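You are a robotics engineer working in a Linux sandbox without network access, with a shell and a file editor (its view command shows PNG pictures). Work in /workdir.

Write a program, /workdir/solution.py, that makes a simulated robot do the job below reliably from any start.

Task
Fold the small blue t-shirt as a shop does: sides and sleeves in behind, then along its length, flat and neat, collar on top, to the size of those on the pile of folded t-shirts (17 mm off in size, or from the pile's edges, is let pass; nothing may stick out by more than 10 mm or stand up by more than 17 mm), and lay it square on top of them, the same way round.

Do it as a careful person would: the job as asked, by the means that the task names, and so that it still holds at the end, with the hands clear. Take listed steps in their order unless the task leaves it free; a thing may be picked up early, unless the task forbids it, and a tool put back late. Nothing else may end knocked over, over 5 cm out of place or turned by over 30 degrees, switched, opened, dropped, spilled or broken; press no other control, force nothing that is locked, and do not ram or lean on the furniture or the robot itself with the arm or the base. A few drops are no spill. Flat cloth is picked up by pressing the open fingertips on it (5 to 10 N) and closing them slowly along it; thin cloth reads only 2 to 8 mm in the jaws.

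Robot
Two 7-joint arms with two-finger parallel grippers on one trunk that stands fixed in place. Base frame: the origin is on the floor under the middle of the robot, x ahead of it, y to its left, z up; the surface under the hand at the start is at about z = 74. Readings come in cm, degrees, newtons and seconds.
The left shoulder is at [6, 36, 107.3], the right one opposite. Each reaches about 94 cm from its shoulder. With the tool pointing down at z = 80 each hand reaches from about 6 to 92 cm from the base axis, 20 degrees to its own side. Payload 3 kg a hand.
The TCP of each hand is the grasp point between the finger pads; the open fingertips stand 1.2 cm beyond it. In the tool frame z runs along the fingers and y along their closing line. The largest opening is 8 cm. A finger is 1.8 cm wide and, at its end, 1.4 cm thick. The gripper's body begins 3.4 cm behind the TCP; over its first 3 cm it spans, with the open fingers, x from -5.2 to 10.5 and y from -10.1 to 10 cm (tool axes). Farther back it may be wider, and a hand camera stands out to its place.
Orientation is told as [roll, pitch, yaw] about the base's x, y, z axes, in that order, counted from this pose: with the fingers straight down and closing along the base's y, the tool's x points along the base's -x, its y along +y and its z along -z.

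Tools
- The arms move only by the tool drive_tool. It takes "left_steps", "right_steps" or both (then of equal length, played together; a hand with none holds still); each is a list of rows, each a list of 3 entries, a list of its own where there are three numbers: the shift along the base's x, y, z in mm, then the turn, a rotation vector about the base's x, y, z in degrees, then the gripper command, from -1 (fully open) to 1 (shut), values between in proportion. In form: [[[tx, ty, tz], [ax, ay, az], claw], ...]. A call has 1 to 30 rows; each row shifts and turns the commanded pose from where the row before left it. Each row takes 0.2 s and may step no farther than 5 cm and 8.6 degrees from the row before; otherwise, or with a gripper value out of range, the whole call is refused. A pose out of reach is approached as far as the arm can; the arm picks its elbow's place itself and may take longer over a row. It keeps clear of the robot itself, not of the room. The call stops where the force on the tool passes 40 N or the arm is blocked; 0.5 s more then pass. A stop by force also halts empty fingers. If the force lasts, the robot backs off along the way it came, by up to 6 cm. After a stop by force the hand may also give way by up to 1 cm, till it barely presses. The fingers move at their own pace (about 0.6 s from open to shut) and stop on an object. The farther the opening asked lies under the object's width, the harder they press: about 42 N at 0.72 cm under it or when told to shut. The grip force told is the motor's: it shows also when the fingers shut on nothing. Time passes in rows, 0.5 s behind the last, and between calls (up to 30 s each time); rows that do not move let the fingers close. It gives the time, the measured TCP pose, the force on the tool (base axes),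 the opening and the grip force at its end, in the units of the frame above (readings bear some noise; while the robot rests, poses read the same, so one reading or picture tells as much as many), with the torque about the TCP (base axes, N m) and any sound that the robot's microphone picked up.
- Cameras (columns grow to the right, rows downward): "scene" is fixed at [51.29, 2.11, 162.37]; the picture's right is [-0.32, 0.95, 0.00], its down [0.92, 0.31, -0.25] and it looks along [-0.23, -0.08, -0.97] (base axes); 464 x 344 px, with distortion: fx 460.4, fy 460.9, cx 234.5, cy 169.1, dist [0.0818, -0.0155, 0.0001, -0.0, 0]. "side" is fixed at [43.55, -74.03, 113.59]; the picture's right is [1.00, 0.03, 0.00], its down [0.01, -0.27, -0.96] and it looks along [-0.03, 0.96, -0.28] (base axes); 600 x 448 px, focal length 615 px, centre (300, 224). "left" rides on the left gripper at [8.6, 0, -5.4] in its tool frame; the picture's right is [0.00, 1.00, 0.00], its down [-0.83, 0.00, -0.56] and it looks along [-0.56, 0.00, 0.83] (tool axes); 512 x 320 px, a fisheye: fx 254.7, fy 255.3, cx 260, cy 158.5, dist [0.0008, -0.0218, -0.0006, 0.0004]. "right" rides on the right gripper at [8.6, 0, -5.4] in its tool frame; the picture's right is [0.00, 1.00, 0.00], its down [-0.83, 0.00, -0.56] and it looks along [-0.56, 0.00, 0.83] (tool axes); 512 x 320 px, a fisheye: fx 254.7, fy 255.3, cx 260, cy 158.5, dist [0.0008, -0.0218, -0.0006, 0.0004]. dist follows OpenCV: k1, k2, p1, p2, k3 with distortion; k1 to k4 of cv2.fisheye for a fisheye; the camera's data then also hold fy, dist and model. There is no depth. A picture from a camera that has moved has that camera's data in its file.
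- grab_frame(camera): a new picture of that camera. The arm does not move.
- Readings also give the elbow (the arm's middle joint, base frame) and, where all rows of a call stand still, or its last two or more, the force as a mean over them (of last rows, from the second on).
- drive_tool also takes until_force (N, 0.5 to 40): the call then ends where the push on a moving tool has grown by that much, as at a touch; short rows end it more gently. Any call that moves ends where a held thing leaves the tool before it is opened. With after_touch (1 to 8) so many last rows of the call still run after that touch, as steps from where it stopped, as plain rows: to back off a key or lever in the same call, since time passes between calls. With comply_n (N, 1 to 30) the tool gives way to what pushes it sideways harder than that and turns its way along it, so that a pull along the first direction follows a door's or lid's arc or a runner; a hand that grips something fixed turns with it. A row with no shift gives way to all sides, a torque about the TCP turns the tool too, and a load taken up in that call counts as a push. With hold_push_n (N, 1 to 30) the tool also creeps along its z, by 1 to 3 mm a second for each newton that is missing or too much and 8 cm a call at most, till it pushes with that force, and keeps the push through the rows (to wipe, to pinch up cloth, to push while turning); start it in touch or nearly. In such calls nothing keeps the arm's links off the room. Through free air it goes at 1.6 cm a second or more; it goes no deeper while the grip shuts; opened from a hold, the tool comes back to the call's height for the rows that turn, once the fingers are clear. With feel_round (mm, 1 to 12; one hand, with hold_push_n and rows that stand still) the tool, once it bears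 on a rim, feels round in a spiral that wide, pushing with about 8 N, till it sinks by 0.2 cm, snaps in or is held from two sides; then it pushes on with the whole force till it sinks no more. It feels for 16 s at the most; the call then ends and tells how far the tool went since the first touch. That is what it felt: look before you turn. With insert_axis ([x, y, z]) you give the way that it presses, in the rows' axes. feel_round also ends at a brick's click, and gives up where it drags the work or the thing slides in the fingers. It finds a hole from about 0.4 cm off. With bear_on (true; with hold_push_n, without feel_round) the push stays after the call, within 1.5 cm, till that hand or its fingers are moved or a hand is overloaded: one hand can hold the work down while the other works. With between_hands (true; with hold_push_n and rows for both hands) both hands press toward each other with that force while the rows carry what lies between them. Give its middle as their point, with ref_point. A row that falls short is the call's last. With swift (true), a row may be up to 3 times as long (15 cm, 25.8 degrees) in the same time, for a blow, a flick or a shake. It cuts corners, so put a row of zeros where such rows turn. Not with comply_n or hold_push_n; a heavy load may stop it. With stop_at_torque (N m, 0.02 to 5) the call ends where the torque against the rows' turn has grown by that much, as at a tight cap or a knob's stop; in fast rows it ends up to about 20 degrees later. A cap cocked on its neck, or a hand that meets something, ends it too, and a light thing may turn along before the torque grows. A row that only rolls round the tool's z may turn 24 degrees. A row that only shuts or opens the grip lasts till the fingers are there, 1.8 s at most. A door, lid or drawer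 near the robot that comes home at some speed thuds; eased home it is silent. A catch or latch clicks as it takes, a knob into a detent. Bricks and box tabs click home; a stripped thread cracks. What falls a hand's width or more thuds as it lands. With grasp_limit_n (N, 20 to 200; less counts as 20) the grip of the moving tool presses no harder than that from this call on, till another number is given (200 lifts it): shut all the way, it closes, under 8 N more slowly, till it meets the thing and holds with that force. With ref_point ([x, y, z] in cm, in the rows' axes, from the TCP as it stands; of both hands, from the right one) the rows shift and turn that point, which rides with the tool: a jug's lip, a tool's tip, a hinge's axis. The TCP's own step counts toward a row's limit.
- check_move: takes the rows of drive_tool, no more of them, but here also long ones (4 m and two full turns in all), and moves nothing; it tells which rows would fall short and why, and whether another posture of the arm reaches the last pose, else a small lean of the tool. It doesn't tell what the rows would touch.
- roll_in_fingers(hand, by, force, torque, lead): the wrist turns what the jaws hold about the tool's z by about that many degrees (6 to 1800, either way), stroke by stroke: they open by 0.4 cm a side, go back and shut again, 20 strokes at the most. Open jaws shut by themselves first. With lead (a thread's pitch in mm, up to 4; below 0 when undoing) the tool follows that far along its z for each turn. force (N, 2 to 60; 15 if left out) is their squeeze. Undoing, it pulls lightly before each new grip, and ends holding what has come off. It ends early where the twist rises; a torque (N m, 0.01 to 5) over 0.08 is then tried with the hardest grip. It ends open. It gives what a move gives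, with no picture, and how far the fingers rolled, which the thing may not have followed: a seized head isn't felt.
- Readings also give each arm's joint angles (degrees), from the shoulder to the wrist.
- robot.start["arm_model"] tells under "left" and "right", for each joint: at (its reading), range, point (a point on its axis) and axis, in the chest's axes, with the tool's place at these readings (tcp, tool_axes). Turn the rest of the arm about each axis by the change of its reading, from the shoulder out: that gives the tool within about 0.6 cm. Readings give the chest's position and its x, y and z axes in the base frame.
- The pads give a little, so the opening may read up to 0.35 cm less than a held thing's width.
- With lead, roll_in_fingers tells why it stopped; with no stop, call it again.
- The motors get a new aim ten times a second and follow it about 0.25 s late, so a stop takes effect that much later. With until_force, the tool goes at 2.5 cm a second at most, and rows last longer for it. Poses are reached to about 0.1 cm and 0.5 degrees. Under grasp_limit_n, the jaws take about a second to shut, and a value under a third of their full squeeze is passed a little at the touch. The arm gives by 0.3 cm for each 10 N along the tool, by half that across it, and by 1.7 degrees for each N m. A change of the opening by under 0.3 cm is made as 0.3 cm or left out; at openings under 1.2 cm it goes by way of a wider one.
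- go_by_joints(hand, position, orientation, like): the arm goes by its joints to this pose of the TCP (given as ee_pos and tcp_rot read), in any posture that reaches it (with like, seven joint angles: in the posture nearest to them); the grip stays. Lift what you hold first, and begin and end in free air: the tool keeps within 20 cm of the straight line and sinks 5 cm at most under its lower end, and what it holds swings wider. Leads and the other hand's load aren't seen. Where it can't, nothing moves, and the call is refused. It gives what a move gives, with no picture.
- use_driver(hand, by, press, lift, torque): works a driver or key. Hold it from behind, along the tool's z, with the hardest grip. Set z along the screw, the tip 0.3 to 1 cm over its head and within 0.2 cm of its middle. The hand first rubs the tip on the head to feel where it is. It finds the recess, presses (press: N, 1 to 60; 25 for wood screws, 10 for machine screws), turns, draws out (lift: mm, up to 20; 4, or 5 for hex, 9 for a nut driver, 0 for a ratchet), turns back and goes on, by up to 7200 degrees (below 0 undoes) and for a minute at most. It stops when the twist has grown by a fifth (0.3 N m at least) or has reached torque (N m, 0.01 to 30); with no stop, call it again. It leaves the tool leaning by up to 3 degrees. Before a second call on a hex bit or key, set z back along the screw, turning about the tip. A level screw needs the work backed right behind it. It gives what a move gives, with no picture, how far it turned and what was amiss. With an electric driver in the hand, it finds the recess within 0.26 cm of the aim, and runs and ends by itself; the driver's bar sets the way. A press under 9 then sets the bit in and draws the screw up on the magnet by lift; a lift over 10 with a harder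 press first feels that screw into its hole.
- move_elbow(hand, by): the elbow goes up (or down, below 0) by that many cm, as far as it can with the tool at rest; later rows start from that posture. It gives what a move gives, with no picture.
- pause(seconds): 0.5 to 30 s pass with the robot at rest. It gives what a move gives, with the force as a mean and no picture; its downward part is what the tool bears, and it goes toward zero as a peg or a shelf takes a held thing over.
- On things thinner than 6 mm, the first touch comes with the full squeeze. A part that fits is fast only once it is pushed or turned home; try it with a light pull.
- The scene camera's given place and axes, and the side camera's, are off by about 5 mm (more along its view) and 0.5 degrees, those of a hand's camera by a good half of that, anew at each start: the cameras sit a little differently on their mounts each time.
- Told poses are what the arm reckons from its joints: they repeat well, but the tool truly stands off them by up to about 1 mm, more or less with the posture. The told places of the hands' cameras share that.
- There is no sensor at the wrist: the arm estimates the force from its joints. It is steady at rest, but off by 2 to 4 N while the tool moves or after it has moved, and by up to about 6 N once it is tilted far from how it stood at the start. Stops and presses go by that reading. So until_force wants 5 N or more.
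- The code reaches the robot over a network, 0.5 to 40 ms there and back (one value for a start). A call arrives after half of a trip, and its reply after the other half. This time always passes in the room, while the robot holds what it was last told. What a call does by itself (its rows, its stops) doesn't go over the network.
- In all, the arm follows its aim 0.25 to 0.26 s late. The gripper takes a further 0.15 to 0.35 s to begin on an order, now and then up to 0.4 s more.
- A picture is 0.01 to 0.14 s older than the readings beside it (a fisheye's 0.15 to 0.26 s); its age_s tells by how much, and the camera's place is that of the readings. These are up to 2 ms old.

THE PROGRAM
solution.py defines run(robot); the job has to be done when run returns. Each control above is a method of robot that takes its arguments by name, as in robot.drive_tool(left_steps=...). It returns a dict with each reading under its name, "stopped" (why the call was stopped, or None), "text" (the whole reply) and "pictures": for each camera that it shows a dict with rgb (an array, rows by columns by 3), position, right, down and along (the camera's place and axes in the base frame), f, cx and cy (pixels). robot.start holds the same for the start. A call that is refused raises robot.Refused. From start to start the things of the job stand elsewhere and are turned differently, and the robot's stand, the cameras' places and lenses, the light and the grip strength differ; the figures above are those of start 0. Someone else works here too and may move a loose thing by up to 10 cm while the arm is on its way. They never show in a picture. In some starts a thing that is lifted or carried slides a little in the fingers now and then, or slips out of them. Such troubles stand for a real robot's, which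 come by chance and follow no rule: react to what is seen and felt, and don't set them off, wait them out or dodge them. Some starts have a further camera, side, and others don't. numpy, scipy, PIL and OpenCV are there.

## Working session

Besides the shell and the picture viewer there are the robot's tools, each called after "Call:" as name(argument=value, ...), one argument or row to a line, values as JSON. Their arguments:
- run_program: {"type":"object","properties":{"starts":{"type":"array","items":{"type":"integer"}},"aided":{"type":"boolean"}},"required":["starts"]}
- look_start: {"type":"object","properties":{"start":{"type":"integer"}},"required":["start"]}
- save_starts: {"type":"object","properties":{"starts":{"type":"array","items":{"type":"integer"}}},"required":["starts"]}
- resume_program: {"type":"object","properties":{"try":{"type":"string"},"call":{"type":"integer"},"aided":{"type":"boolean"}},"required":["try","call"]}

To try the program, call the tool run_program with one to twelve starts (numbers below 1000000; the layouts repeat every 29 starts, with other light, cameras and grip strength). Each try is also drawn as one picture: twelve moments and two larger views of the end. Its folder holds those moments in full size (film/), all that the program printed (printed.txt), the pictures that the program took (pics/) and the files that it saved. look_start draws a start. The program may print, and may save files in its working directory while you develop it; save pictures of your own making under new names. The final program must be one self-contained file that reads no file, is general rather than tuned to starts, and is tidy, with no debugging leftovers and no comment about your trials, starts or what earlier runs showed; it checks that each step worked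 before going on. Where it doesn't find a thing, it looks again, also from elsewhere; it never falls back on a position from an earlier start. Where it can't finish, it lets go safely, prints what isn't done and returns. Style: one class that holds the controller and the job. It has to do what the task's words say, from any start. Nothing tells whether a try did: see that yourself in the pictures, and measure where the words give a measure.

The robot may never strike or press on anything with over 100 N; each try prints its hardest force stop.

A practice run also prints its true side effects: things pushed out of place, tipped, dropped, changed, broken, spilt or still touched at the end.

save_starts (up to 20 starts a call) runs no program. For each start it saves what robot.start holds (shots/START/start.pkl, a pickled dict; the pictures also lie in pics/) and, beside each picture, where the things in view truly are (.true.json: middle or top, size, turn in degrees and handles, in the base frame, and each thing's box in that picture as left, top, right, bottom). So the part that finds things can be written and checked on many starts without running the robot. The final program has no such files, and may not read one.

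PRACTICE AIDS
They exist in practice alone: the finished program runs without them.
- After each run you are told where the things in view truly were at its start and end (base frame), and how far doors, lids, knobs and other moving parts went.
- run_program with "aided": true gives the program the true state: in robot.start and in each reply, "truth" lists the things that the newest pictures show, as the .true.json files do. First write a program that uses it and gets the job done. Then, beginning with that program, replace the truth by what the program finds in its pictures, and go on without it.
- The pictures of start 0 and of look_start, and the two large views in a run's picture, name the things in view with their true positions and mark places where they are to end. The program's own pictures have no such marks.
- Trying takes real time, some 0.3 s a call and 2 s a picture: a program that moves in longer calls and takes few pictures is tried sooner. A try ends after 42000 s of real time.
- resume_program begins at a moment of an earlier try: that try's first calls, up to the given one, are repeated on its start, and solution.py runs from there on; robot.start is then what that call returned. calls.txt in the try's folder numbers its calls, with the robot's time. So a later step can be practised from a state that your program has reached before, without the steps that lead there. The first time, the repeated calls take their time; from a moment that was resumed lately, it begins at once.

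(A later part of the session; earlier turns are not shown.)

```bash
cd /workdir; sed -n 620,900p src.py
```

```text
        self.inspect_shirt("right")
        self.measure_pile()
        top = self.feel("right", self.pile[:2], self.table + self.rise) + 0.5
        self.table = self.feel("left", self.to_base(self.shirt, (20, 8)), self.table) - 0.27
        self.rise = top - self.table
        self.length, self.width = self.measure_pile()
        self.inspect_shirt("right")
        self.front = min(self.to_base(self.shirt, [(0, 16.6), (0, -16.6)])[:, 0].min(), self.to_base(self.pile, self.rectangle())[:, 0].min())

    def better_place(self, outline, strain):
        """A frame near the shirt's that is easier to reach and off the pile and the table's front edge, if there is one."""
        def effort(move):
            return 11 + np.linalg.norm(move * (1, 1, 0.5))

        pivot, gap = self.moved(self.shirt, self.LENGTH / 2, 0), self.clearance(self.shirt, outline)
        least, best = 8 * strain(self.shirt) + (60 if gap < 2.5 else 0), None
        moves = np.stack(np.meshgrid(np.arange(-15, 16, 1.5), np.arange(-24, 25, 1.5), np.arange(-24, 25, 4)), -1).reshape(-1, 3)
        for move in sorted(moves, key=effort):
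            if effort(move) > least:
                break
            goal = self.moved(pivot + move, -self.LENGTH / 2, 0)
            cost = effort(move) + 8 * strain(goal)
            if (cost < least and self.to_base(goal, outline)[:, 0].min() > self.front - 0.5 and self.clearance(goal, outline) > 3.2
                    and self.clearance((self.shirt + goal) / 2, outline) > min(gap, 3) - 0.3):
                least, best = cost, goal
        return best

    def make_room(self):
        """Slide the flat shirt, if need be, to where both hands can fold it."""
        def strain(frame):
            return sum(max(self.span(hand, frame, 34, -7 * side) - 79.5, 0) + max(31 - self.span(hand, frame, 2, 2 * side), 0)
                       for hand, side in self.SIDE.items())

        outline = self.trace(np.vstack([self.HALF_OUTLINE[1:7], self.HALF_OUTLINE[6:0:-1] * (1, -1)]))
        for allowed in (0.5, 1.5, 1.5):
            goal = self.better_place(outline, strain)
            if goal is None or (strain(self.shirt) < allowed and self.clearance(self.shirt, outline) > 2):
                return
            lead = "left" if self.to_local(self.shirt, self.to_base(goal, (22, 0)))[1] > 0 else "right"
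            side = self.SIDE[lead]
            self.slide(self.shirt, [goal], {lead: (32.5, 17.5 * side, 0), self.OTHER[lead]: (5, 9.5 * side, 0)}, 0.1)
            self.shirt = goal
            self.inspect_shirt("right")

    def fold_side(self, far):
        """Fold in the side of the hand `far`, which takes the sleeve while the other takes the hem."""
        side, near = self.SIDE[far], self.OTHER[far]
        sites = {far: self.SLEEVE, near: self.HEM}

        def grip(hand, frame):
            along, across, skew, bite, _ = sites[hand]
            return self.edge_grip(self.to_base(frame, (along, side * across)), frame[2] + side * (90 - skew), bite, frame[2] - side * skew)

        def sight(hands):
            self.move(**{hand: [self.changed(grip(hand, self.shirt), up=10)] for hand in hands})
            seen = {hand: self.edge_points(view) for hand, view in zip(hands, self.shirt_views(self.look(*hands)))}
            if len(hands) == 2:
                points = np.vstack(list(seen.values()))
                frame, match = self.fit(points[self.to_local(self.shirt, points)[:, 1] * side > -5], self.shirt)
                if match < 0.7 or np.linalg.norm((frame - self.shirt)[:2]) > 2.5:
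                    raise self.Mishap("the shirt is not where it was")
                self.shirt = frame
            return {hand: grip(hand, self.nudge(seen[hand], grip(hand, self.shirt)[:2])) for hand in hands}

        if not self.folded:
            self.make_room()
        self.grasp(sight, self.HANDS, -0.1)
        skew = self.SLEEVE[2]
        self.turn_over(1, {hand: side * (self.width / 2 + site[4]) for hand, site in sites.items()},
                       {far: 1.4 + 0.4 * len(self.folded), near: 1.1 + 0.3 * len(self.folded)}, {far: 2 * side * skew, near: 0})
        self.let_go({far: self.shirt[2] - side * (90 - skew), near: self.shirt[2] - side * 90})

    def side_is_in(self, hand):
        """Whether that side lies folded in, with nothing sticking out."""
        points = self.view_shirt("left")[1]
        self.folded.add(hand)
        frame, match = self.fit(points, self.shirt)
        beyond = self.outside(self.shape(), self.to_local(frame, points))
        if match > 0.7 and np.percentile(beyond[beyond < 18], 98) < 2.6:
            self.shirt = frame
            return True
        self.folded.remove(hand)
        self.inspect_shirt(hand)
        return False

    def fold_length(self):
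        """Take the shoulders and lay the collar half on the hem half."""
        across, bite, allowance, height = self.COLLAR

        def strain(frame):
            return max(27.5 - frame[0], 0) + sum(max(self.span(hand, frame, 41.2, across * side) - 76, 0)
                                                 + max(32.5 - self.span(hand, frame, 0, across * side), 0)
                                                 for hand, side in self.SIDE.items())

        def sight(hands):
            if len(hands) == 2:
                self.travel(**{hand: self.pose(self.to_base(self.shirt, (30, 15 * side)), 20, self.shirt[2] - 90 * side, bite)
                               for hand, side in self.SIDE.items()})
                points = np.vstack([self.edge_points(view) for view in self.shirt_views(self.look(*hands))])
                frame, match = self.fit(points, self.shirt)
                if match < 0.65 or np.linalg.norm((frame - self.shirt)[:2]) > 3.5:
                    raise self.Mishap("the shirt is not where it was")
                self.shirt = self.square_up(points, frame, 0, self.LENGTH)[0]
                at_collar = self.nudge(points, self.to_base(self.shirt, (self.LENGTH, 0)))
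                self.shirt = self.moved(self.shirt, self.to_local(self.shirt, at_collar)[0], 0)
            edge = np.interp(across - 0.9, *self.HALF_OUTLINE[8:4:-1, ::-1].T)
            return {hand: self.edge_grip(self.to_base(self.shirt, (edge, side * across)), self.shirt[2], bite, self.shirt[2] - 90 * side, 4)
                    for hand, side in self.SIDE.items()}

        goal = self.better_place(self.rectangle() * (self.LENGTH / self.length, 1) + (self.LENGTH / 2, 0), strain)
        if goal is not None:
            # The arm that comes more from the side takes the far end, so that it does not pass over the other hand.
            far = max(self.HANDS, key=lambda hand: abs(self.to_local((self.shirt + goal) / 2, self.SHOULDER[hand])[1]))
            self.slide(self.shirt, [goal], {hand: (33 if hand == far else 9, 2 * side, 0) for hand, side in self.SIDE.items()}, 0.45)
            self.shirt = goal
        self.grasp(sight, self.HANDS, 0.05)
        self.shirt = self.moved(self.shirt, 0, -self.PULL_SHEAR, np.degrees(self.PULL_SHEAR / 40))
        self.turn_over(0, *(dict.fromkeys(self.HANDS, value) for value in (self.LENGTH - self.length - allowance, height, 0)))
        self.packet = self.moved(self.shirt, self.LENGTH - 1.5 * self.length - 1, 0, 180)
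        self.let_go(dict.fromkeys(self.HANDS, self.shirt[2] + 180))

    def length_is_folded(self):
        """Whether the shirt is a packet of about the pile's size."""
        if self.packet is None:
            self.inspect_shirt("left")
            return False
        self.travel(left=self.pose((60, np.clip(self.packet[1] + 33, 28, 42)), 26, 0, 4.0),
                    right=self.viewpoint("right", self.packet - (0, 0, 180), 1, 33))
        self.measure_packet()
        if np.abs(self.size - (self.length, self.width)).max() > 2 * self.TOLERANCE:
            raise self.Trouble("the folded shirt measures %.1f by %.1f cm" % tuple(self.size))
        return True

    # ------------------------------------------------------------------ stacking

    def berth(self):
        """The frame that the packet is steered to; the pinch gathers cloth that spreads back once it is let go."""
        corner = np.array([self.length, self.width]) / 2 - 2.5
        return self.moved(self.moved(self.pile, *(-corner - 0.2), -self.PULL_TURN), *corner)

    def staging_place(self):
        """Where the packet has to lie for being drawn onto the pile: on its diagonal, or curving in from its side."""
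        axle, berth = (self.TRAIL - 10.5) * self.heading(40), self.berth()
        for bend in range(self.LEAST_BEND, 66, 5):
            for distance in np.arange(20, 45, 0.5):
                rear = self.moved(berth, *(axle + distance * self.heading(40 + bend / 2)), bend)
                frame = self.moved(rear, *-axle)
                if self.clearance(frame, self.rectangle()) > 3:
                    break
            outline = self.to_base(frame, self.rectangle(3))
            beside_pile = np.all(np.abs(self.to_local(self.pile, outline)) < (self.length / 2 + 8, self.width / 2 + 8), axis=1)
            if np.all(self.on_table(outline) | beside_pile) and self.span("right", frame, -3, 0) < 81:
                return frame
        raise self.Trouble("there is no room beside the pile")

    def slide_packet(self, goal):
        """Turn the packet round in the open and slide it to the goal, pressing harder if it stays behind."""
        height = 0.7
        for _ in range(self.TRIES + 1):
            if self.alike(self.packet, goal):
                return
            site, way = -3 if self.span("right", goal, 0, 0) > 78 else 0, [goal]
            if abs(goal[2] - self.packet[2]) > 30:
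                middle = self.packet + (max(0, self.front + 16 - self.packet[0]), 0, 0)
                while self.clearance(middle, np.zeros((1, 2))) < 18:
                    middle += (0, 1, 0)
                site, way = 0, [middle, np.append(middle[:2], goal[2] + 0.02 * (goal[2] - middle[2]))]
            self.slide(self.packet, way, {"right": (site, 0, 0)}, height)
            self.packet = way[-1]
            self.measure_packet()
            if not self.alike(self.packet, way[-1]):
                height = max(height - 0.15, 0.3)
        raise self.Trouble("the folded shirt does not slide to the pile")

    def take_corner(self):
        """Pinch the right corner of the packet's fold, along its diagonal."""
        corner = self.to_base(self.packet, 0.4 - self.size / 2)
        grip, floor = self.edge_grip(corner, self.packet[2] + 220, 4.2, self.packet[2] - 50), self.floor_at(corner)

        def sight(hands):
            self.travel(right=self.changed(grip, up=floor + 11))
            points = self.contour(self.look("right")[0], "blue", floor + 1)
            near = [] if points is None else points[np.linalg.norm(points - corner, axis=1) < 6]
            if len(near) < 20 or np.percentile(np.abs(self.beyond_packet(near)), 70) > 1.8:
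                raise self.Mishap("the folded shirt is not where it was")
            return {"right": grip}

        self.grasp(sight, ["right"], floor + 0.55)

    def draw_onto_pile(self):
        """Draw the packet up by the held corner, steering so that it ends square on the pile."""
        held = self.to_local(self.packet, self.aim["right"]) + self.TRAIL * self.heading(40)
        frames = (self.packet, self.berth())
        ends, courses = [self.to_base(frame, held) for frame in frames], [frame[2] + 220 for frame in frames]
        distance = np.linalg.norm(ends[1] - ends[0])
        axle = CubicHermiteSpline((0, 1), ends, [distance * self.heading(course) for course in courses])
        begin, path = self.floor_at(self.aim["right"][:2]) + 2, []
        for share in (0, 0.02, 0.05, *np.linspace(0.1, 0.8, 10), 0.85, 0.9, 0.95, 1):
            height = min(begin + 110 * share, self.rise + self.PULL_HEIGHT, self.rise + 1.3 + self.PULL_SLOPE * distance * (1 - share))
            course = np.interp(share, (0, 1), courses)
            if distance > self.TRAIL:
                course = (self.bearing(axle(share, 1)) - self.pile[2]) % 360 + self.pile[2]
            path.append(self.pose(axle(share) + self.TRAIL * self.heading(course), height, course - 270, 0))
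        self.packet = self.pile.copy()
        self.move(right=path)
        self.let_go({"right": courses[1]}, 3.0)

    def lay_on_pile(self):
        """Bring the packet beside the pile and draw it up; one that lies short of its place is drawn on."""
        if self.clearance(self.packet, self.rectangle()) > 0.5:
            self.measure_pile()
            planned = self.pile
            self.slide_packet(self.staging_place())
            self.measure_pile()
            if not self.alike(self.pile, planned):
                raise self.Mishap("the pile is not where it was")
        elif self.to_local(self.pile, self.packet).min() < -1:
            raise self.Trouble("the folded shirt lies %.1f cm off the pile" % np.linalg.norm((self.packet - self.pile)[:2]))
        self.take_corner()
        self.draw_onto_pile()

    def lies_on_pile(self):
        """Whether the packet lies square on the pile; red that shows beyond the pile's place means that it has shifted."""
        picture = self.measure_packet()
        red = self.to_local(self.pile, self.cells(self.top_view(picture, "red", self.rise - 1)[0]))
        beyond = red - np.clip(red, *np.outer((-0.5, 0.5), (self.length - 1, self.width - 1)))
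        distance = np.linalg.norm(beyond, axis=1)
        beyond = beyond[(distance > 1) & (distance < 10)]
        if len(beyond) * self.CELL ** 2 > 8:
            self.pile = self.moved(self.pile, *np.percentile(beyond, (2, 98), axis=0).clip([[-10], [0]], [[0], [10]]).sum(axis=0))
        return np.abs(self.to_local(self.pile, self.packet)).max() + 0.1 * abs(self.packet[2] - self.pile[2]) < self.TOLERANCE

    # ----------------------------------------------------------------------- job

    def carry_out(self, step, worked):
        """Do a step, and do it again for as long as the check says that it has not worked."""
        for _ in range(self.TRIES):
            try:
                step()
            except self.Mishap as mishap:
                print("Looking again:", mishap)
                with suppress(self.Mishap):
                    self.let_down()
            if worked():
                return
        raise self.Trouble("it went wrong each time")

    def run(self):
        steps = [("finding the shirt and the pile", self.survey, lambda: self.front is not None),
                 ("folding the right side in", lambda: self.fold_side("right"), lambda: self.side_is_in("right")),
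                 ("folding the left side in", lambda: self.fold_side("left"), lambda: self.side_is_in("left")),
                 ("folding the shirt along its length", self.fold_length, self.length_is_folded),
                 ("laying it square on the pile", self.lay_on_pile, self.lies_on_pile)]
        try:
            while steps:
                self.carry_out(*steps[0][1:])
                steps.pop(0)
            print("The shirt lies on the pile, folded to %.1f by %.1f cm; the pile measures %.1f by %.1f cm."
                  % (*self.size, self.length, self.width))
        except (self.Trouble, self.robot.Refused) as trouble:
            print(f"Not done: {', '.join(step[0] for step in steps)} ({trouble}).")
            for hand in self.HANDS:
                self.resync(hand)
            with suppress(self.Trouble, self.robot.Refused):
                self.let_down()


def run(robot):
    ShirtFolder(robot).run()
```

```bash
cd /workdir; cat dev/x8.py; echo ------; cat dev/tail.py; echo ------; cat dev/var.py; echo ------; cat dev/rbase.py; echo -----
```

```text
def tail_of(s, track, grip):
    points = s.to_local(track, s.cells(s.top_view(s.snap('d', 'right')[0], 'blue', 0.7)[0])) - grip
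    points = points[(np.abs(points[:, 1]) < points[:, 0]) & (points[:, 0] < 27)]
    radius = np.linalg.norm(points, axis=1)
    return points[radius > np.percentile(radius, 99.7) - 1.5].mean(axis=0) + grip
def draw(s):
    held = s.to_local(s.packet, s.aim['right'])
    track = s.moved(s.pile, *(held - 0.2), 40)
    begin, aside = s.to_local(track, s.aim['right']); turn = s.packet[2] - s.pile[2]
    axle = aside + 18 * np.sin(np.radians(turn)); bias = 0; togo = begin
    def at(togo, aside):
        height = min(2 + 3.3 * (begin - togo), s.rise + s.PULL_HEIGHT, s.rise + 1.3 + s.PULL_SLOPE * togo)
        return s.pose(s.to_base(track, (togo, aside)), height, s.pile[2] - 50 + turn * np.clip((togo - 12) / (begin - 12), 0, 1), 0)
    for stop in (24.5, 19.5, 14.5, 7):
        fade = np.exp((4 - togo) / 10)
        steer = np.clip(-bias - axle * fade / (1 - fade), -4.5, 4.5)
        way = np.linspace(togo, stop, 6); lat = np.interp(way, (togo - 3, togo), (steer, aside)); path = []
        for a, b, l in zip(way, way[1:], lat[1:]):
            axle += (l + bias - axle) * (a - b) / 10; path.append(at(b, l))
        s.move(right=([at(togo, aside)] if togo == begin else []) + path); togo, aside = stop, steer
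        if stop > 10:
            tail = tail_of(s, track, (togo, aside)); seen = 0.72 * (tail[1] + TARGET) + 0.28 * aside
            bias += 1.3 * (seen - axle); log('steer', stop, steer, 'tail', tail, 'pred', axle, 'seen', seen, 'bias', bias); axle = seen
        s.tell('d%d' % stop)
    s.move(right=[at(t, aside * np.clip((t - 1) / 6, 0, 1)) for t in (5.5, 4, 2.5, 1, 0)])
    s.packet = s.pile.copy(); s.let_go({'right': s.pile[2] + 220}, 3.0)
TARGET = 0.3
def go(s):
    s.load('018'); draw(s); s.measure_packet(); s.tell('end')
------


import os, pickle, time, traceback
START = int(os.getcwd().split('start')[-1]) if 'start' in os.getcwd() else 0
np.set_printoptions(precision=2, suppress=True, linewidth=250)
def log(*a):
    with open('log.txt', 'a') as f: print(*[round(float(x), 2) if isinstance(x, (float, np.floating)) else np.array(x) if isinstance(x, (list, tuple)) and x and isinstance(x[0], (float, np.floating)) else x for x in a], file=f)
class Dev(ShirtFolder):
    n = 0; truth = None; LIMIT = None; PATS = ()
    def snap(self, tag, *cams):
        out = []
        for c in cams:
            try: r = self.robot.grab_frame(camera=c)
            except Exception: continue
            p = r['pictures'][c]; out.append(self.corrected(c, p)); self.truth = r.get('truth')
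            pickle.dump(out[-1], open(f'{self.n:02d}{tag}_{c}.pkl', 'wb')); cv2.imwrite(f'{self.n:02d}{tag}_{c}.png', p['rgb'][..., ::-1])
        self.n += 1
        return out
    def look(self, *cams):
        out = self.snap('look', *cams); log('  look', self.n - 1)
        for t in self.truth or []:
            if 'red t' in t['name']: log('  Tred', t['centre'], t['yaw'] + 90)
            if 'blue t' in t['name']: log('  Tblue', t['centre'], t['own_corners'], t['neck'], 'top', t['top_z'], t['corners'])
        return out
    def show(self, hands, stopped):
        s = self.state
        log('  t=%.1f' % s['t'], stopped or '', *['|%s %s err%s F%s o%.2f g%.0f' % (h[0], s[h+'_ee_pos'], self.place_of(h)-self.sent[h][0], s[h+'_contact_force'], s[h+'_opening'], s[h+'_grasp_force']) for h in hands])
        log('    J', *['%s %s' % (s[h+'_elbow'], s[h+'_joint angles']) for h in hands])
    def drive(self, rows, **o):
        if self.LIMIT and not o: o['grasp_limit_n'] = self.LIMIT
        stopped = super().drive(rows, **o); self.show(rows, stopped)
        if stopped and 'hold_push_n' not in o: log('STOP', {h: p[-1] for h, p in rows.items()}, stopped, self.state['text'][600:1200].replace('\n', ' / '))
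        return stopped
    def raise_elbow(self, hand):
        t = self.state['t']; super().raise_elbow(hand)
        if self.state['t'] != t: log('elbow', hand); self.show([hand], self.state['stopped'])
    def pinch(self, grips, *a, **k):
        r = super().pinch(grips, *a, **k); log('pinch', [(self.state[h+'_opening'], self.state[h+'_grasp_force']) for h in grips]); return r
    def fit(self, points, frame):
        f, m = super().fit(points, frame)
        if len(points): b = self.outside(self.shape(), self.to_local(f, points)); log('fit', len(self.folded), f, m, 'stray', np.percentile(np.append(b[b < 18], 0), 98))
        return f, m
    def beyond_packet(self, points):
        b = super().beyond_packet(points); log('corner', len(points), np.percentile(np.abs(b), 70), np.median(b)); return b
def logged(name):
    def f(self, *a, **k):
        try: r = getattr(ShirtFolder, name)(self, *a, **k)
        except ShirtFolder.Trouble as e: log(name, 'RAISED', repr(e)); raise
        log(name, *[x for x in a if isinstance(x, str)], *([x for x in r if not isinstance(x, dict)] if isinstance(r, tuple) else [r])); return r
    setattr(Dev, name, f)
for name in 'feel measure_folded better_place staging_place side_is_in length_is_folded lies_on_pile fold_side fold_length lay_on_pile square_up'.split(): logged(name)
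def run(robot):
    d = Dev(robot); d.__dict__.update(VARIANTS.get(START, {})); log(VARIANTS.get(START, {}))
    try:
        d.run()
        if d.PATS and d.packet is not None and d.alike(d.packet, d.pile):
            path = []
            for along in d.PATS:
                over = d.pose(d.to_base(d.packet, (along, 0)), d.rise + 0.9, d.packet[2], 6.0)
                path += [d.changed(over, up=up) for up in (3.5, 1, 0.3, 0, 0, 3.5)]
            d.travel(right=path[0]); d.move(right=path); d.measure_packet()
    except Exception as e: log('EXC', traceback.format_exc(limit=-4)); print('EXC', repr(e)[:150])
    d.snap('end', 'side', 'scene')
------
B=dict(LEAST_BEND=20)
VARIANTS={129:B,122:B,106:B,112:B}
------

import re
def nums(l): return np.array([float(x) for x in re.findall(r'-?\d+\.?\d*', l)])
def ang(v): return np.degrees(np.arctan2(v[1], v[0]))
class Res(Dev):
    def camera_offset(self, hand): return 0.0
    def load(self, run, upto='corner', held=True):
        feels = []; reds = []
        for l in open(f'/workdir/runs/{run}_start{START}/log.txt'):
            if l.startswith('feel'): feels.append(nums(l)[0])
            if l.startswith('measure_folded red'): reds.append(nums(l))
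            if l.startswith('measure_folded blue'): B = nums(l)
            if 'Tred' in l: v = nums(l); self.true = np.array([v[0], v[1], v[3]])
            if upto and l.startswith(upto): break
        self.table = feels[1] - 0.27; self.rise = feels[0] + 0.5 - self.table
        self.length, self.width = reds[1][3:5] + 1.2; self.pile = reds[-1][:3]; self.packet = B[:3]; self.size = B[3:5]
        self.bare[:] = True; self.front = 25; self.folded = {'left', 'right'}
        for h in self.HANDS: self.aim[h][3] = self.state[h + '_tcp_rot'][2]; self.resync(h)
        if held: self.aim['right'][6] = 0
        p0 = pickle.load(open(f'/workdir/runs/{run}_start{START}/03look_right.pkl', 'rb')); import json, glob
        log('load', self.table, self.rise, self.length, self.width, self.pile, self.packet, self.size, self.aim['right'])
    def tell(self, tag, *cams):
        self.snap(tag, *(cams or ('right',)))
        loc = lambda p: self.to_local(self.true, np.array(p))
        for t in self.truth or []:
            if 'blue t' in t['name']:
                c = np.array(t['corners']); q = np.column_stack([loc(c), c[:, 2] - 74]); a = q[np.argsort(q[:, 0])]; q = np.vstack([a[:2][np.argsort(a[:2, 1])], a[2:][np.argsort(a[2:, 1])]])
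                log('T', tag, 'grip', loc(self.place_of('right')), 'com', loc(t['centre']), 'neck', loc(t['neck']), 'q', q.round(1).ravel(), 'heads', np.array([ang(q[2] - q[0]), ang(q[3] - q[1]), ang(q[1] - q[0]) - 90]).round(1), 'top', t['top_z'] - 74)
            if 'red t' in t['name'] and np.abs(loc(t['centre'])).max() > 0.15: log('RED', loc(t['centre']), t['yaw'] + 90 - self.true[2])
def run(robot):
    d = Res(robot)
    try: go(d)
    except Exception as e: log('EXC', traceback.format_exc(limit=-4)); print('EXC', repr(e)[:150])
-----
```

```bash
cd /workdir; cat dev/x6.py; echo -----; cat dev/mock.py; echo ------; cat dev/ed.py; echo -----; cat dev/mockdev.py; echo ----; cat dev/walls.py; echo ----; cat dev/drag.py; echo; echo ----; cat dev/skew.py; echo ---; cat dev/jl.py
```

```text
class X(Dev):
    splay = None
    def holds(self, hand): return True
    def command(self, hand, pose):
        if self.splay:
            pose = pose.copy(); pose[4:6] -= self.SIDE[hand] * self.splay[hand] * self.heading(self.shirt[2] + 90)
        return super().command(hand, pose)
    def up(self, tag):
        if self.fix == 'elbow':
            self.state = self.robot.move_elbow(hand='left', by=20); log('elbow', tag); self.show(self.HANDS, self.state['stopped'])
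    def reset(self, hand, pose):
        place, att = self.command(hand, pose)
        try:
            self.state = self.robot.go_by_joints(hand=hand, position=place.tolist(), orientation=att.as_euler('xyz', degrees=True).tolist(), like=[10, 10, 5, 120, 0, 50, float(10 + self.SIDE[hand] * pose[3])])
            self.aim[hand] = pose; self.sent[hand] = (place, att); log('joints'); self.show(self.HANDS, self.state['stopped'])
        except self.robot.Refused as e: log('refused', str(e)[:300])
    def dry(self, strip):
        self.table = 77.0; self.shirt = np.array(strip); self.length, self.width = 22.9, 18.9
        across, bite, allowance, height = self.COLLAR
        self.travel(**{hand: self.viewpoint(hand, self.moved(self.shirt, 31 if hand == 'left' else 16, 16 * side), -3, 36) for hand, side in self.SIDE.items()})
        self.travel(**{hand: self.pose(self.to_base(self.shirt, (30, 15 * side)), 17, self.shirt[2] - 90 * side, bite) for hand, side in self.SIDE.items()})
        if self.fix == 'joints': self.reset('left', self.aim['left'])
        edge = np.interp(across - 0.9, *self.HALF_OUTLINE[8:4:-1, ::-1].T)
        self.splay = self.lean
        self.pinch({hand: self.edge_grip(self.to_base(self.shirt, (edge, side * across)), self.shirt[2], bite, self.shirt[2] - 90 * side, 4) for hand, side in self.SIDE.items()}, 0)
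        self.up('pinch')
        self.turn_over(0, *(dict.fromkeys(self.HANDS, value) for value in (self.LENGTH - self.length - allowance, height, 0)))
        self.let_go(dict.fromkeys(self.HANDS, self.shirt[2] + 180))
        self.up('let go')
        self.splay = None
        park = self.pose((60, 32), 23, 0, 4.0)
        if self.fix == 'joints': self.reset('left', park)
        else:
            self.move(**{hand: [self.changed(self.aim[hand], 20 * self.heading(self.shirt[2]) + (0, 4 * side), 10)] for hand, side in self.SIDE.items()})
            self.move(left=[park])
        log('----')
def run(robot):
    d = X(robot); l, r, d.fix = {1: (0, 0, None), 30: (8, 8, None), 59: (12, 0, None), 88: (0, 12, None), 61: (0, 0, 'elbow'), 36: (0, 0, 'joints'), 65: (12, 12, None)}[START]
    d.lean = dict(left=l, right=r); log(d.lean, d.fix)
    try:
        for strip in ((30.76, 7.52, -19.25), (26.64, 2.6, -9.14)): d.dry(strip)
    except Exception as e: log('EXC', traceback.format_exc(limit=-4)); print('EXC', repr(e)[:150])
-----
# offline dry run with synthetic pictures and perfect arms: catches exceptions, prints plans, reach and hand distances
import sys; sys.path[:0]=['/workdir','/workdir/dev']
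import src, time, pickle, cv2, numpy as np, traceback
from scipy.spatial.transform import Rotation as Ro
exec(open('/workdir/dev/layouts.py').read())
FRONT=[20,20,20,20,25,30,20,30,30,20,20,20,20,20,25,25,20,20,30,35,20,25,25,20,20,20,25,30,20]
np.set_printoptions(precision=1,suppress=True,linewidth=200)
F=src.ShirtFolder
def tb(f,l):
    c,s=np.cos(np.radians(f[2])),np.sin(np.radians(f[2])); return np.asarray(l)@np.array([[c,s],[-s,c]])+f[:2]
def tl(f,p):
    c,s=np.cos(np.radians(f[2])),np.sin(np.radians(f[2])); return (p-f[:2])@np.array([[c,-s],[s,c]])
def inpoly(loc,poly):
    m=np.zeros((1200,1200),'u1'); cv2.fillPoly(m,[np.round(poly[:,::-1]*10+600).astype('i4')],1)
    i=np.clip(np.round(loc*10+600),0,1199).astype(int); return m[i[...,0],i[...,1]]>0
OUT=np.vstack([F.HALF_OUTLINE,F.HALF_OUTLINE[::-1]*(1,-1)])
def pk(l,w):
    h=np.array([(-l/2,0),(-l/2,w/2),(l/2-2,w/2),(l/2-1.4,7),(l/2,5.4),(l/2-1.6,0)]); return np.vstack([h,h[::-1]*(1,-1)])
def arm(h,p,r):
    S=F.SHOULDER[h]; o=(p-S)*(1,1,0); o/=np.linalg.norm(o); top=p+r.apply((0,0,20.7)); W=top-8.8*o; d=min(np.linalg.norm(W-S),71.9); u=(W-S)/np.linalg.norm(W-S)
    a=(32.7**2-39.3**2+d*d)/(2*d); v=np.array([0,0,1.])-u[2]*u; v/=np.linalg.norm(v); E=S+a*u+np.sqrt(max(32.7**2-a*a,0))*v
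    return np.vstack([np.linspace(S,E,8),np.linspace(E,W,20),np.linspace(W,top,5),np.linspace(top,p+r.apply((0,0,6)),6)])
class Refused(Exception): pass
class R:
    Refused=Refused
    def __init__(s,n):
        s.n=n; s.calls=[]; s.real=pickle.load(open(f'/workdir/shots/{n}/start.pkl','rb')); s.t=0
        s.h={h:[np.array(s.real[h+'_ee_pos'],float),Ro.from_euler('xyz',s.real[h+'_tcp_rot'],degrees=True),8.0] for h in F.HANDS}
        s.shirt=np.array(LAYOUTS[n][:3]); s.pile=np.array(LAYOUTS[n][3:]); s.folded=set(); s.packet=None; s.floor=0
        s.start={**s.real}; s.far={h:(0,0) for h in F.HANDS}; s.near={h:(99,0) for h in F.HANDS}; s.gap=(99,0); s.tag=''; s.arms={}
    def read(s,stopped=None):
        d={'t':s.t,'stopped':stopped}
        for h,(p,r,o) in s.h.items():
            d.update({h+'_ee_pos':list(p),h+'_tcp_rot':list(r.as_euler('xyz',degrees=True)),h+'_opening':max(o,0.3),h+'_grasp_force':30*(o<.3),h+'_elbow':list((p+F.SHOULDER[h])/2),h+'_contact_force':[0,0,0],h+'_joint angles':[0]*7})
        return d
    def drive_tool(s,left_steps=None,right_steps=None,until_force=None,**k):
        st={h:v for h,v in (('left',left_steps),('right',right_steps)) if v}
        n=len(next(iter(st.values()))); assert 1<=n<=30 and all(len(v)==n for v in st.values())
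        s.calls.append((s.tag,[]))
        for i in range(n):
            s.t+=.2
            for h,v in st.items():
                a,b,c=v[i]; assert np.linalg.norm(a)<=50 and np.linalg.norm(b)<=8.6 and -1<=c<=1,(a,b,c)
                s.h[h]=[s.h[h][0]+np.array(a)/10,Ro.from_rotvec(b,degrees=True)*s.h[h][1],4*(1-c)]
                p,r,_=s.h[h]; o=(p-F.SHOULDER[h])*(1,1,0); w=p+r.apply((0,0,20.7))-8.8*o/np.linalg.norm(o); d=np.linalg.norm(w-F.SHOULDER[h])
                s.far[h]=max(s.far[h],(round(d,1),s.tag),key=lambda x:x[0]); s.near[h]=min(s.near[h],(round(d,1),s.tag),key=lambda x:x[0])
                if until_force:
                    z=75.3+4.1*(np.abs(tl(s.pile,p[:2]))<(11,9)).all()
                    if p[2]<z: p[2]=z; s.t+=.5; return s.read('touch')
            s.calls[-1][1].append([np.r_[p,r.as_quat()] for p,r,_ in s.h.values()])
            pts=[np.array([p+r.apply((x,y,z)) for x in(-10.5,-5,0,5) for y in np.linspace(-10,10,5) for z in (3.4,10)]+[p]) for p,r,_ in s.h.values()]
            s.gap=min(s.gap,(round(np.linalg.norm(pts[0][:,None]-pts[1],axis=2).min(),1),s.tag),key=lambda x:x[0])
            A=[arm(h,p,r) for h,(p,r,_) in s.h.items()]; g=np.linalg.norm(A[0][:,None]-A[1],axis=2).min(); s.arms[s.tag+str(len(s.folded))]=min(s.arms.get(s.tag+str(len(s.folded)),99),g)
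        s.t+=.5
        if k.get('hold_push_n'):
            h=next(iter(st)); p=s.h[h][0]; p[2]=75.45+3.5*(np.abs(tl(s.pile,p[:2]))<(11,9)).all(); return {**s.read(),h+'_contact_force':[0,0,9]}
        return s.read()
    def move_elbow(s,**k): return s.read()
    def grab_frame(s,camera):
        if camera not in s.h or s.t==0: return {**s.read(),'pictures':{camera:s.real['pictures'][camera]}}
        p,r,_=s.h[camera]; T=lambda v:r.apply(np.array(v)*(-1,1,-1))
        pic=dict(position=p+T((8.6,0,-5.4)),right=T((0,1,0)),down=T((-.829,0,-.559)),along=T((-.559,0,.829)),f=255,cx=256,cy=160,model='fisheye',dist=[0]*4)
        u,v=np.meshgrid((np.arange(512)-256)/255,(np.arange(320)-160)/255); th=np.hypot(u,v)+1e-9
        ray=(np.sin(th)/th)[...,None]*(u[...,None]*pic['right']+v[...,None]*pic['down'])+np.cos(th)[...,None]*pic['along']
        hit=lambda z:pic['position'][:2]+ray[...,:2]*((z-pic['position'][2])/np.minimum(ray[...,2],-1e-3))[...,None]
        im=np.zeros((320,512,3),'u1')+(150,150,120); q=hit(74); fx=FRONT[s.n]
        im[(q[...,0]>fx)&(q[...,0]<fx+75)&(q[...,1]<55)&(q[...,1]>-72)&~((q[...,0]>fx+66)&(q[...,1]<-42))]=(200,150,85)
        im[inpoly(tl(s.pile,hit(77.2)),pk(21.6,17.7))]=(190,70,65)
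        if s.packet is None:
            l=tl(s.shirt,hit(74.3)); m=inpoly(l,OUT)
            for h in s.folded: m&=l[...,1]*F.SIDE[h]<9.4
        else: m=inpoly(tl(s.packet,hit(75+s.floor)),pk(22.6,18.9))
        im[m]=(50,105,160); im[250:,190:225]=40; im[250:,290:325]=40
        pic['rgb']=im.astype('u1'); return {**s.read(),'pictures':{camera:pic}}
class M(F):
    def camera_offset(s,h): return 0.0
    def slide(s,frame,goals,*a):
        s.robot.tag='slide'; super().slide(frame,goals,*a); r=s.robot
        if r.packet is None: r.shirt=goals[-1].copy()
        else: r.packet=goals[-1]+(0,0,-.04*(goals[-1][2]-frame[2]))
    def turn_over(s,axis,creases,*a):
        r=s.robot; r.tag='turn%d'%axis; super().turn_over(axis,creases,*a)
        if axis: r.folded.add('left' if creases['left']>0 else 'right')
        else: r.packet=np.append(tb(r.shirt,(10,0)),r.shirt[2]+180)
    def let_go(s,onward,*a,**k):
        r=s.robot; r.tag='letgo%d'%len(onward); super().let_go(onward,*a,**k); r.tag='after'
        if len(onward)==1: r.packet=r.pile.copy(); r.floor=4.2
    def pinch(s,*a): s.robot.tag='pinch'; super().pinch(*a); s.robot.tag='carry'
    def better_place(s,o,strain):
        g=super().better_place(o,strain)
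        if g is not None: print('    better',len(s.folded),s.shirt,'%.1f'%strain(s.shirt),'->',g,'%.1f'%strain(g))
        return g
    def staging_place(s):
        g=super().staging_place(); print('    stage',g,'bend %.0f'%(g[2]-s.pile[2])); return g
V=len(sys.argv)==2
for n in map(int,sys.argv[1:]) if sys.argv[1:] else range(29):
    r=R(n); t=time.time()
    try: M(r).run()
    except Exception as e: traceback.print_exc(limit=-3)
    pickle.dump(r.calls,open(f'/tmp/calls{n}.pkl','wb'))
    print(n,'t=%.0f cpu %.0f'%(r.t,time.time()-t),'far',*[f'{v[0]}{v[1]}' for v in r.far.values()],'near',*[f'{v[0]}{v[1]}' for v in r.near.values()],'gap',*r.gap,'ARMS',*[f'{k}:{v:.1f}' for k,v in r.arms.items() if v<15],flush=True)
------
class Ed:
    def __init__(s,path): s.path=path; s.s=open(path).read()
    def rep(s,old,new):
        assert old and s.s.count(old)==1,(s.s.count(old),old)
        s.s=s.s.replace(old,new)
    def block(s,start,end,new):
        assert s.s.count(start)==1 and s.s.count(end)==1,(start,end,s.s.count(start),s.s.count(end))
        a,b=s.s.index(start),s.s.index(end); assert a<b
        s.s=s.s[:a]+new+s.s[b:]
    def save(s): open(s.path,'w').write(s.s)
-----
import sys, os; os.makedirs('/tmp/t_start94',exist_ok=True); os.chdir('/tmp/t_start94'); os.system('rm -f *')
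text=open('/workdir/dev/mock.py').read().split("V=len(sys.argv)")[0]
exec(text.replace("import src,","import solution as src,").replace("class M(F)","class M(src.Dev)"))
r=R(7); M(r).run()
print(''.join(l for l in open('log.txt') if not l.startswith('  ')))
----
import sys; sys.path[:0]=['/workdir']
import src,pickle,numpy as np
class R: pass
for n in range(29):
    r=R(); r.start=pickle.load(open(f'shots/{n}/start.pkl','rb')); f=src.ShirtFolder(r)
    f.map_table([f.corrected(h,r.start['pictures'][h]) for h in f.HANDS]); c=f.cells(f.bare)
    print(n,'%.0f %.0f'%(c[:,1].max(),c[:,1].min()),end=' | ')
----
import sys,re,numpy as np
np.set_printoptions(precision=1,suppress=True,linewidth=220,floatmode='fixed')
def R(a): a=np.radians(a); return np.array([[np.cos(a),-np.sin(a)],[np.sin(a),np.cos(a)]])
def nums(l): return np.array([float(x) for x in re.findall(r'-?\d+\.?\d*',l)])
def ang(v): return np.degrees(np.arctan2(v[1],v[0]))
def quad(c): # fold-right, fold-left, collar-right, collar-left
    return c[np.lexsort((c[:,1],c[:,0]>c[:,0].mean()))]
def heads(q): return np.array([ang(q[2]-q[0]),ang(q[3]-q[1]),ang(q[1]-q[0])-90])
for d in sys.argv[1:]:
    T=None; st=0; H=[]
    for l in open(d+'/log.txt'):
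        if 'Tblue' in l: v=nums(l); T=dict(c=v[:3],own=v[3:15].reshape(4,3),neck=v[15:18],top=v[18],cor=v[19:31].reshape(4,3))
        if 'Tred' in l: red=nums(l)
        if l.startswith('measure_folded red'): P=nums(l)
        if l.startswith('measure_folded blue') and st==0: B=nums(l)
        if l.startswith('corner') and st==0: st=1; T0=T; red0=red
        if st==1 and l.startswith('  t=') and nums(l.split('|')[1])[-2]<1: H.append(nums(l.split('|')[1]))
        if st==1 and l.startswith('measure_folded blue'):
            loc=lambda p:(p[...,:2]-red0[:2])@R(red0[3]); E=nums(l)
            q0=quad((T0['cor'][:,:2]-B[:2])@R(B[2])); q1=quad(loc(T['cor'])); g0,g1=loc(H[0]),loc(H[-1])
            print(d[5:],'pile err',loc(P),'%.1f'%(P[2]-red0[3]),'| before',loc(B),'bend %.1f'%(B[2]-red0[3]),B[3:5],'true heads',heads(q0),'grip',(H[0][:2]-B[:2])@R(B[2]),'com',(T0['c'][:2]-B[:2])@R(B[2]),'line %.1f'%(ang(loc(T0['c'])-g0)-B[2]+red0[3]))
            print('      end grip',g1,'o',H[0][-2:],H[-1][-2:],'com',loc(T['c']),'line %.1f'%ang(loc(T['c'])-g1),'heads',heads(q1),'seen',loc(E),'%.1f'%(E[2]-red0[3]),E[3:5],'q',q1.ravel(),'redmove',loc(red))
            break

----
import sys,re,numpy as np,ast
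np.set_printoptions(precision=1,suppress=True,linewidth=200)
def R(a): a=np.radians(a); return np.array([[np.cos(a),-np.sin(a)],[np.sin(a),np.cos(a)]])
def nums(l): return np.array([float(x) for x in re.findall(r'-?\d+\.?\d*',l)])
for d in sys.argv[1:]:
    T=None; off=None; red=None; out=[]; strip=None
    for l in open(d+'/log.txt'):
        if 'Tblue' in l: v=nums(l); T=dict(c=v[:3],own=v[3:15].reshape(4,3),neck=v[15:18],top=v[18],cor=v[19:31].reshape(4,3))
        if 'Tred' in l: red=nums(l)
        if (l.startswith('square_up') or l.startswith('strip [')) and T and np.linalg.norm(T['neck'][:2]-T['own'][0,:2])>35 and np.linalg.norm(nums(l)[:2]-T['own'][:2,:2].mean(0))<4:
            strip=nums(l); loc=lambda p:(p[...,:2]-strip[:2])@R(strip[2]); off=loc(T['own'][:2]).mean(0)[1]; s0=f"strip w{strip[-2:]} neck{loc(T['neck'])} hem{loc(T['own'][:2]).ravel()} slv{loc(T['own'][2:]).ravel()}"
        if l.startswith('measure_folded blue') or l.startswith('blue ['):
            v=nums(l); k=(T['neck'][:2]-T['own'][:2,:2].mean(0))@R(v[2]); out.append(f"[{v[3]:.1f}x{v[4]:.1f} k{k[1]-off:+.1f} a{k[0]:.1f} z{T['top']-74:.1f}]"); last=v
    if not out: continue
    print(d,s0); print('    ',*out)
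    loc=lambda p:(p[...,:2]-red[:2])@R(red[3])
    print('     seen centre',loc(last),'dhead %.1f'%(last[2]-red[3]),'corners',*loc(T['cor']),'neck',loc(T['neck']))
---
import sys,re,glob,numpy as np
np.set_printoptions(precision=1,suppress=True,linewidth=220,floatmode='fixed')
def nums(l): return np.array([float(x) for x in re.findall(r'-?\d+\.?\d*',l)])
for d in sys.argv[1:]:
    L=open(d+'/log.txt').read().split('\n'); on=False; print('==',d)
    for i,l in enumerate(L):
        if l.startswith('side_is_in left True'): on=True
        if l.startswith('measure_folded blue') and on: break
        if on and l.startswith('square_up'): print('  ',l)
        if on and l.startswith('  t=') and '|l' in l and '|r' in l:
            a=[nums(x)[:3] for x in l.split('|')[1:]]; j=nums(L[i+1])
            print(l[:9],a[0],a[1],'El',j[:3],j[3:10].round().astype(int),'Er',j[10:13],j[13:20].round().astype(int))
```

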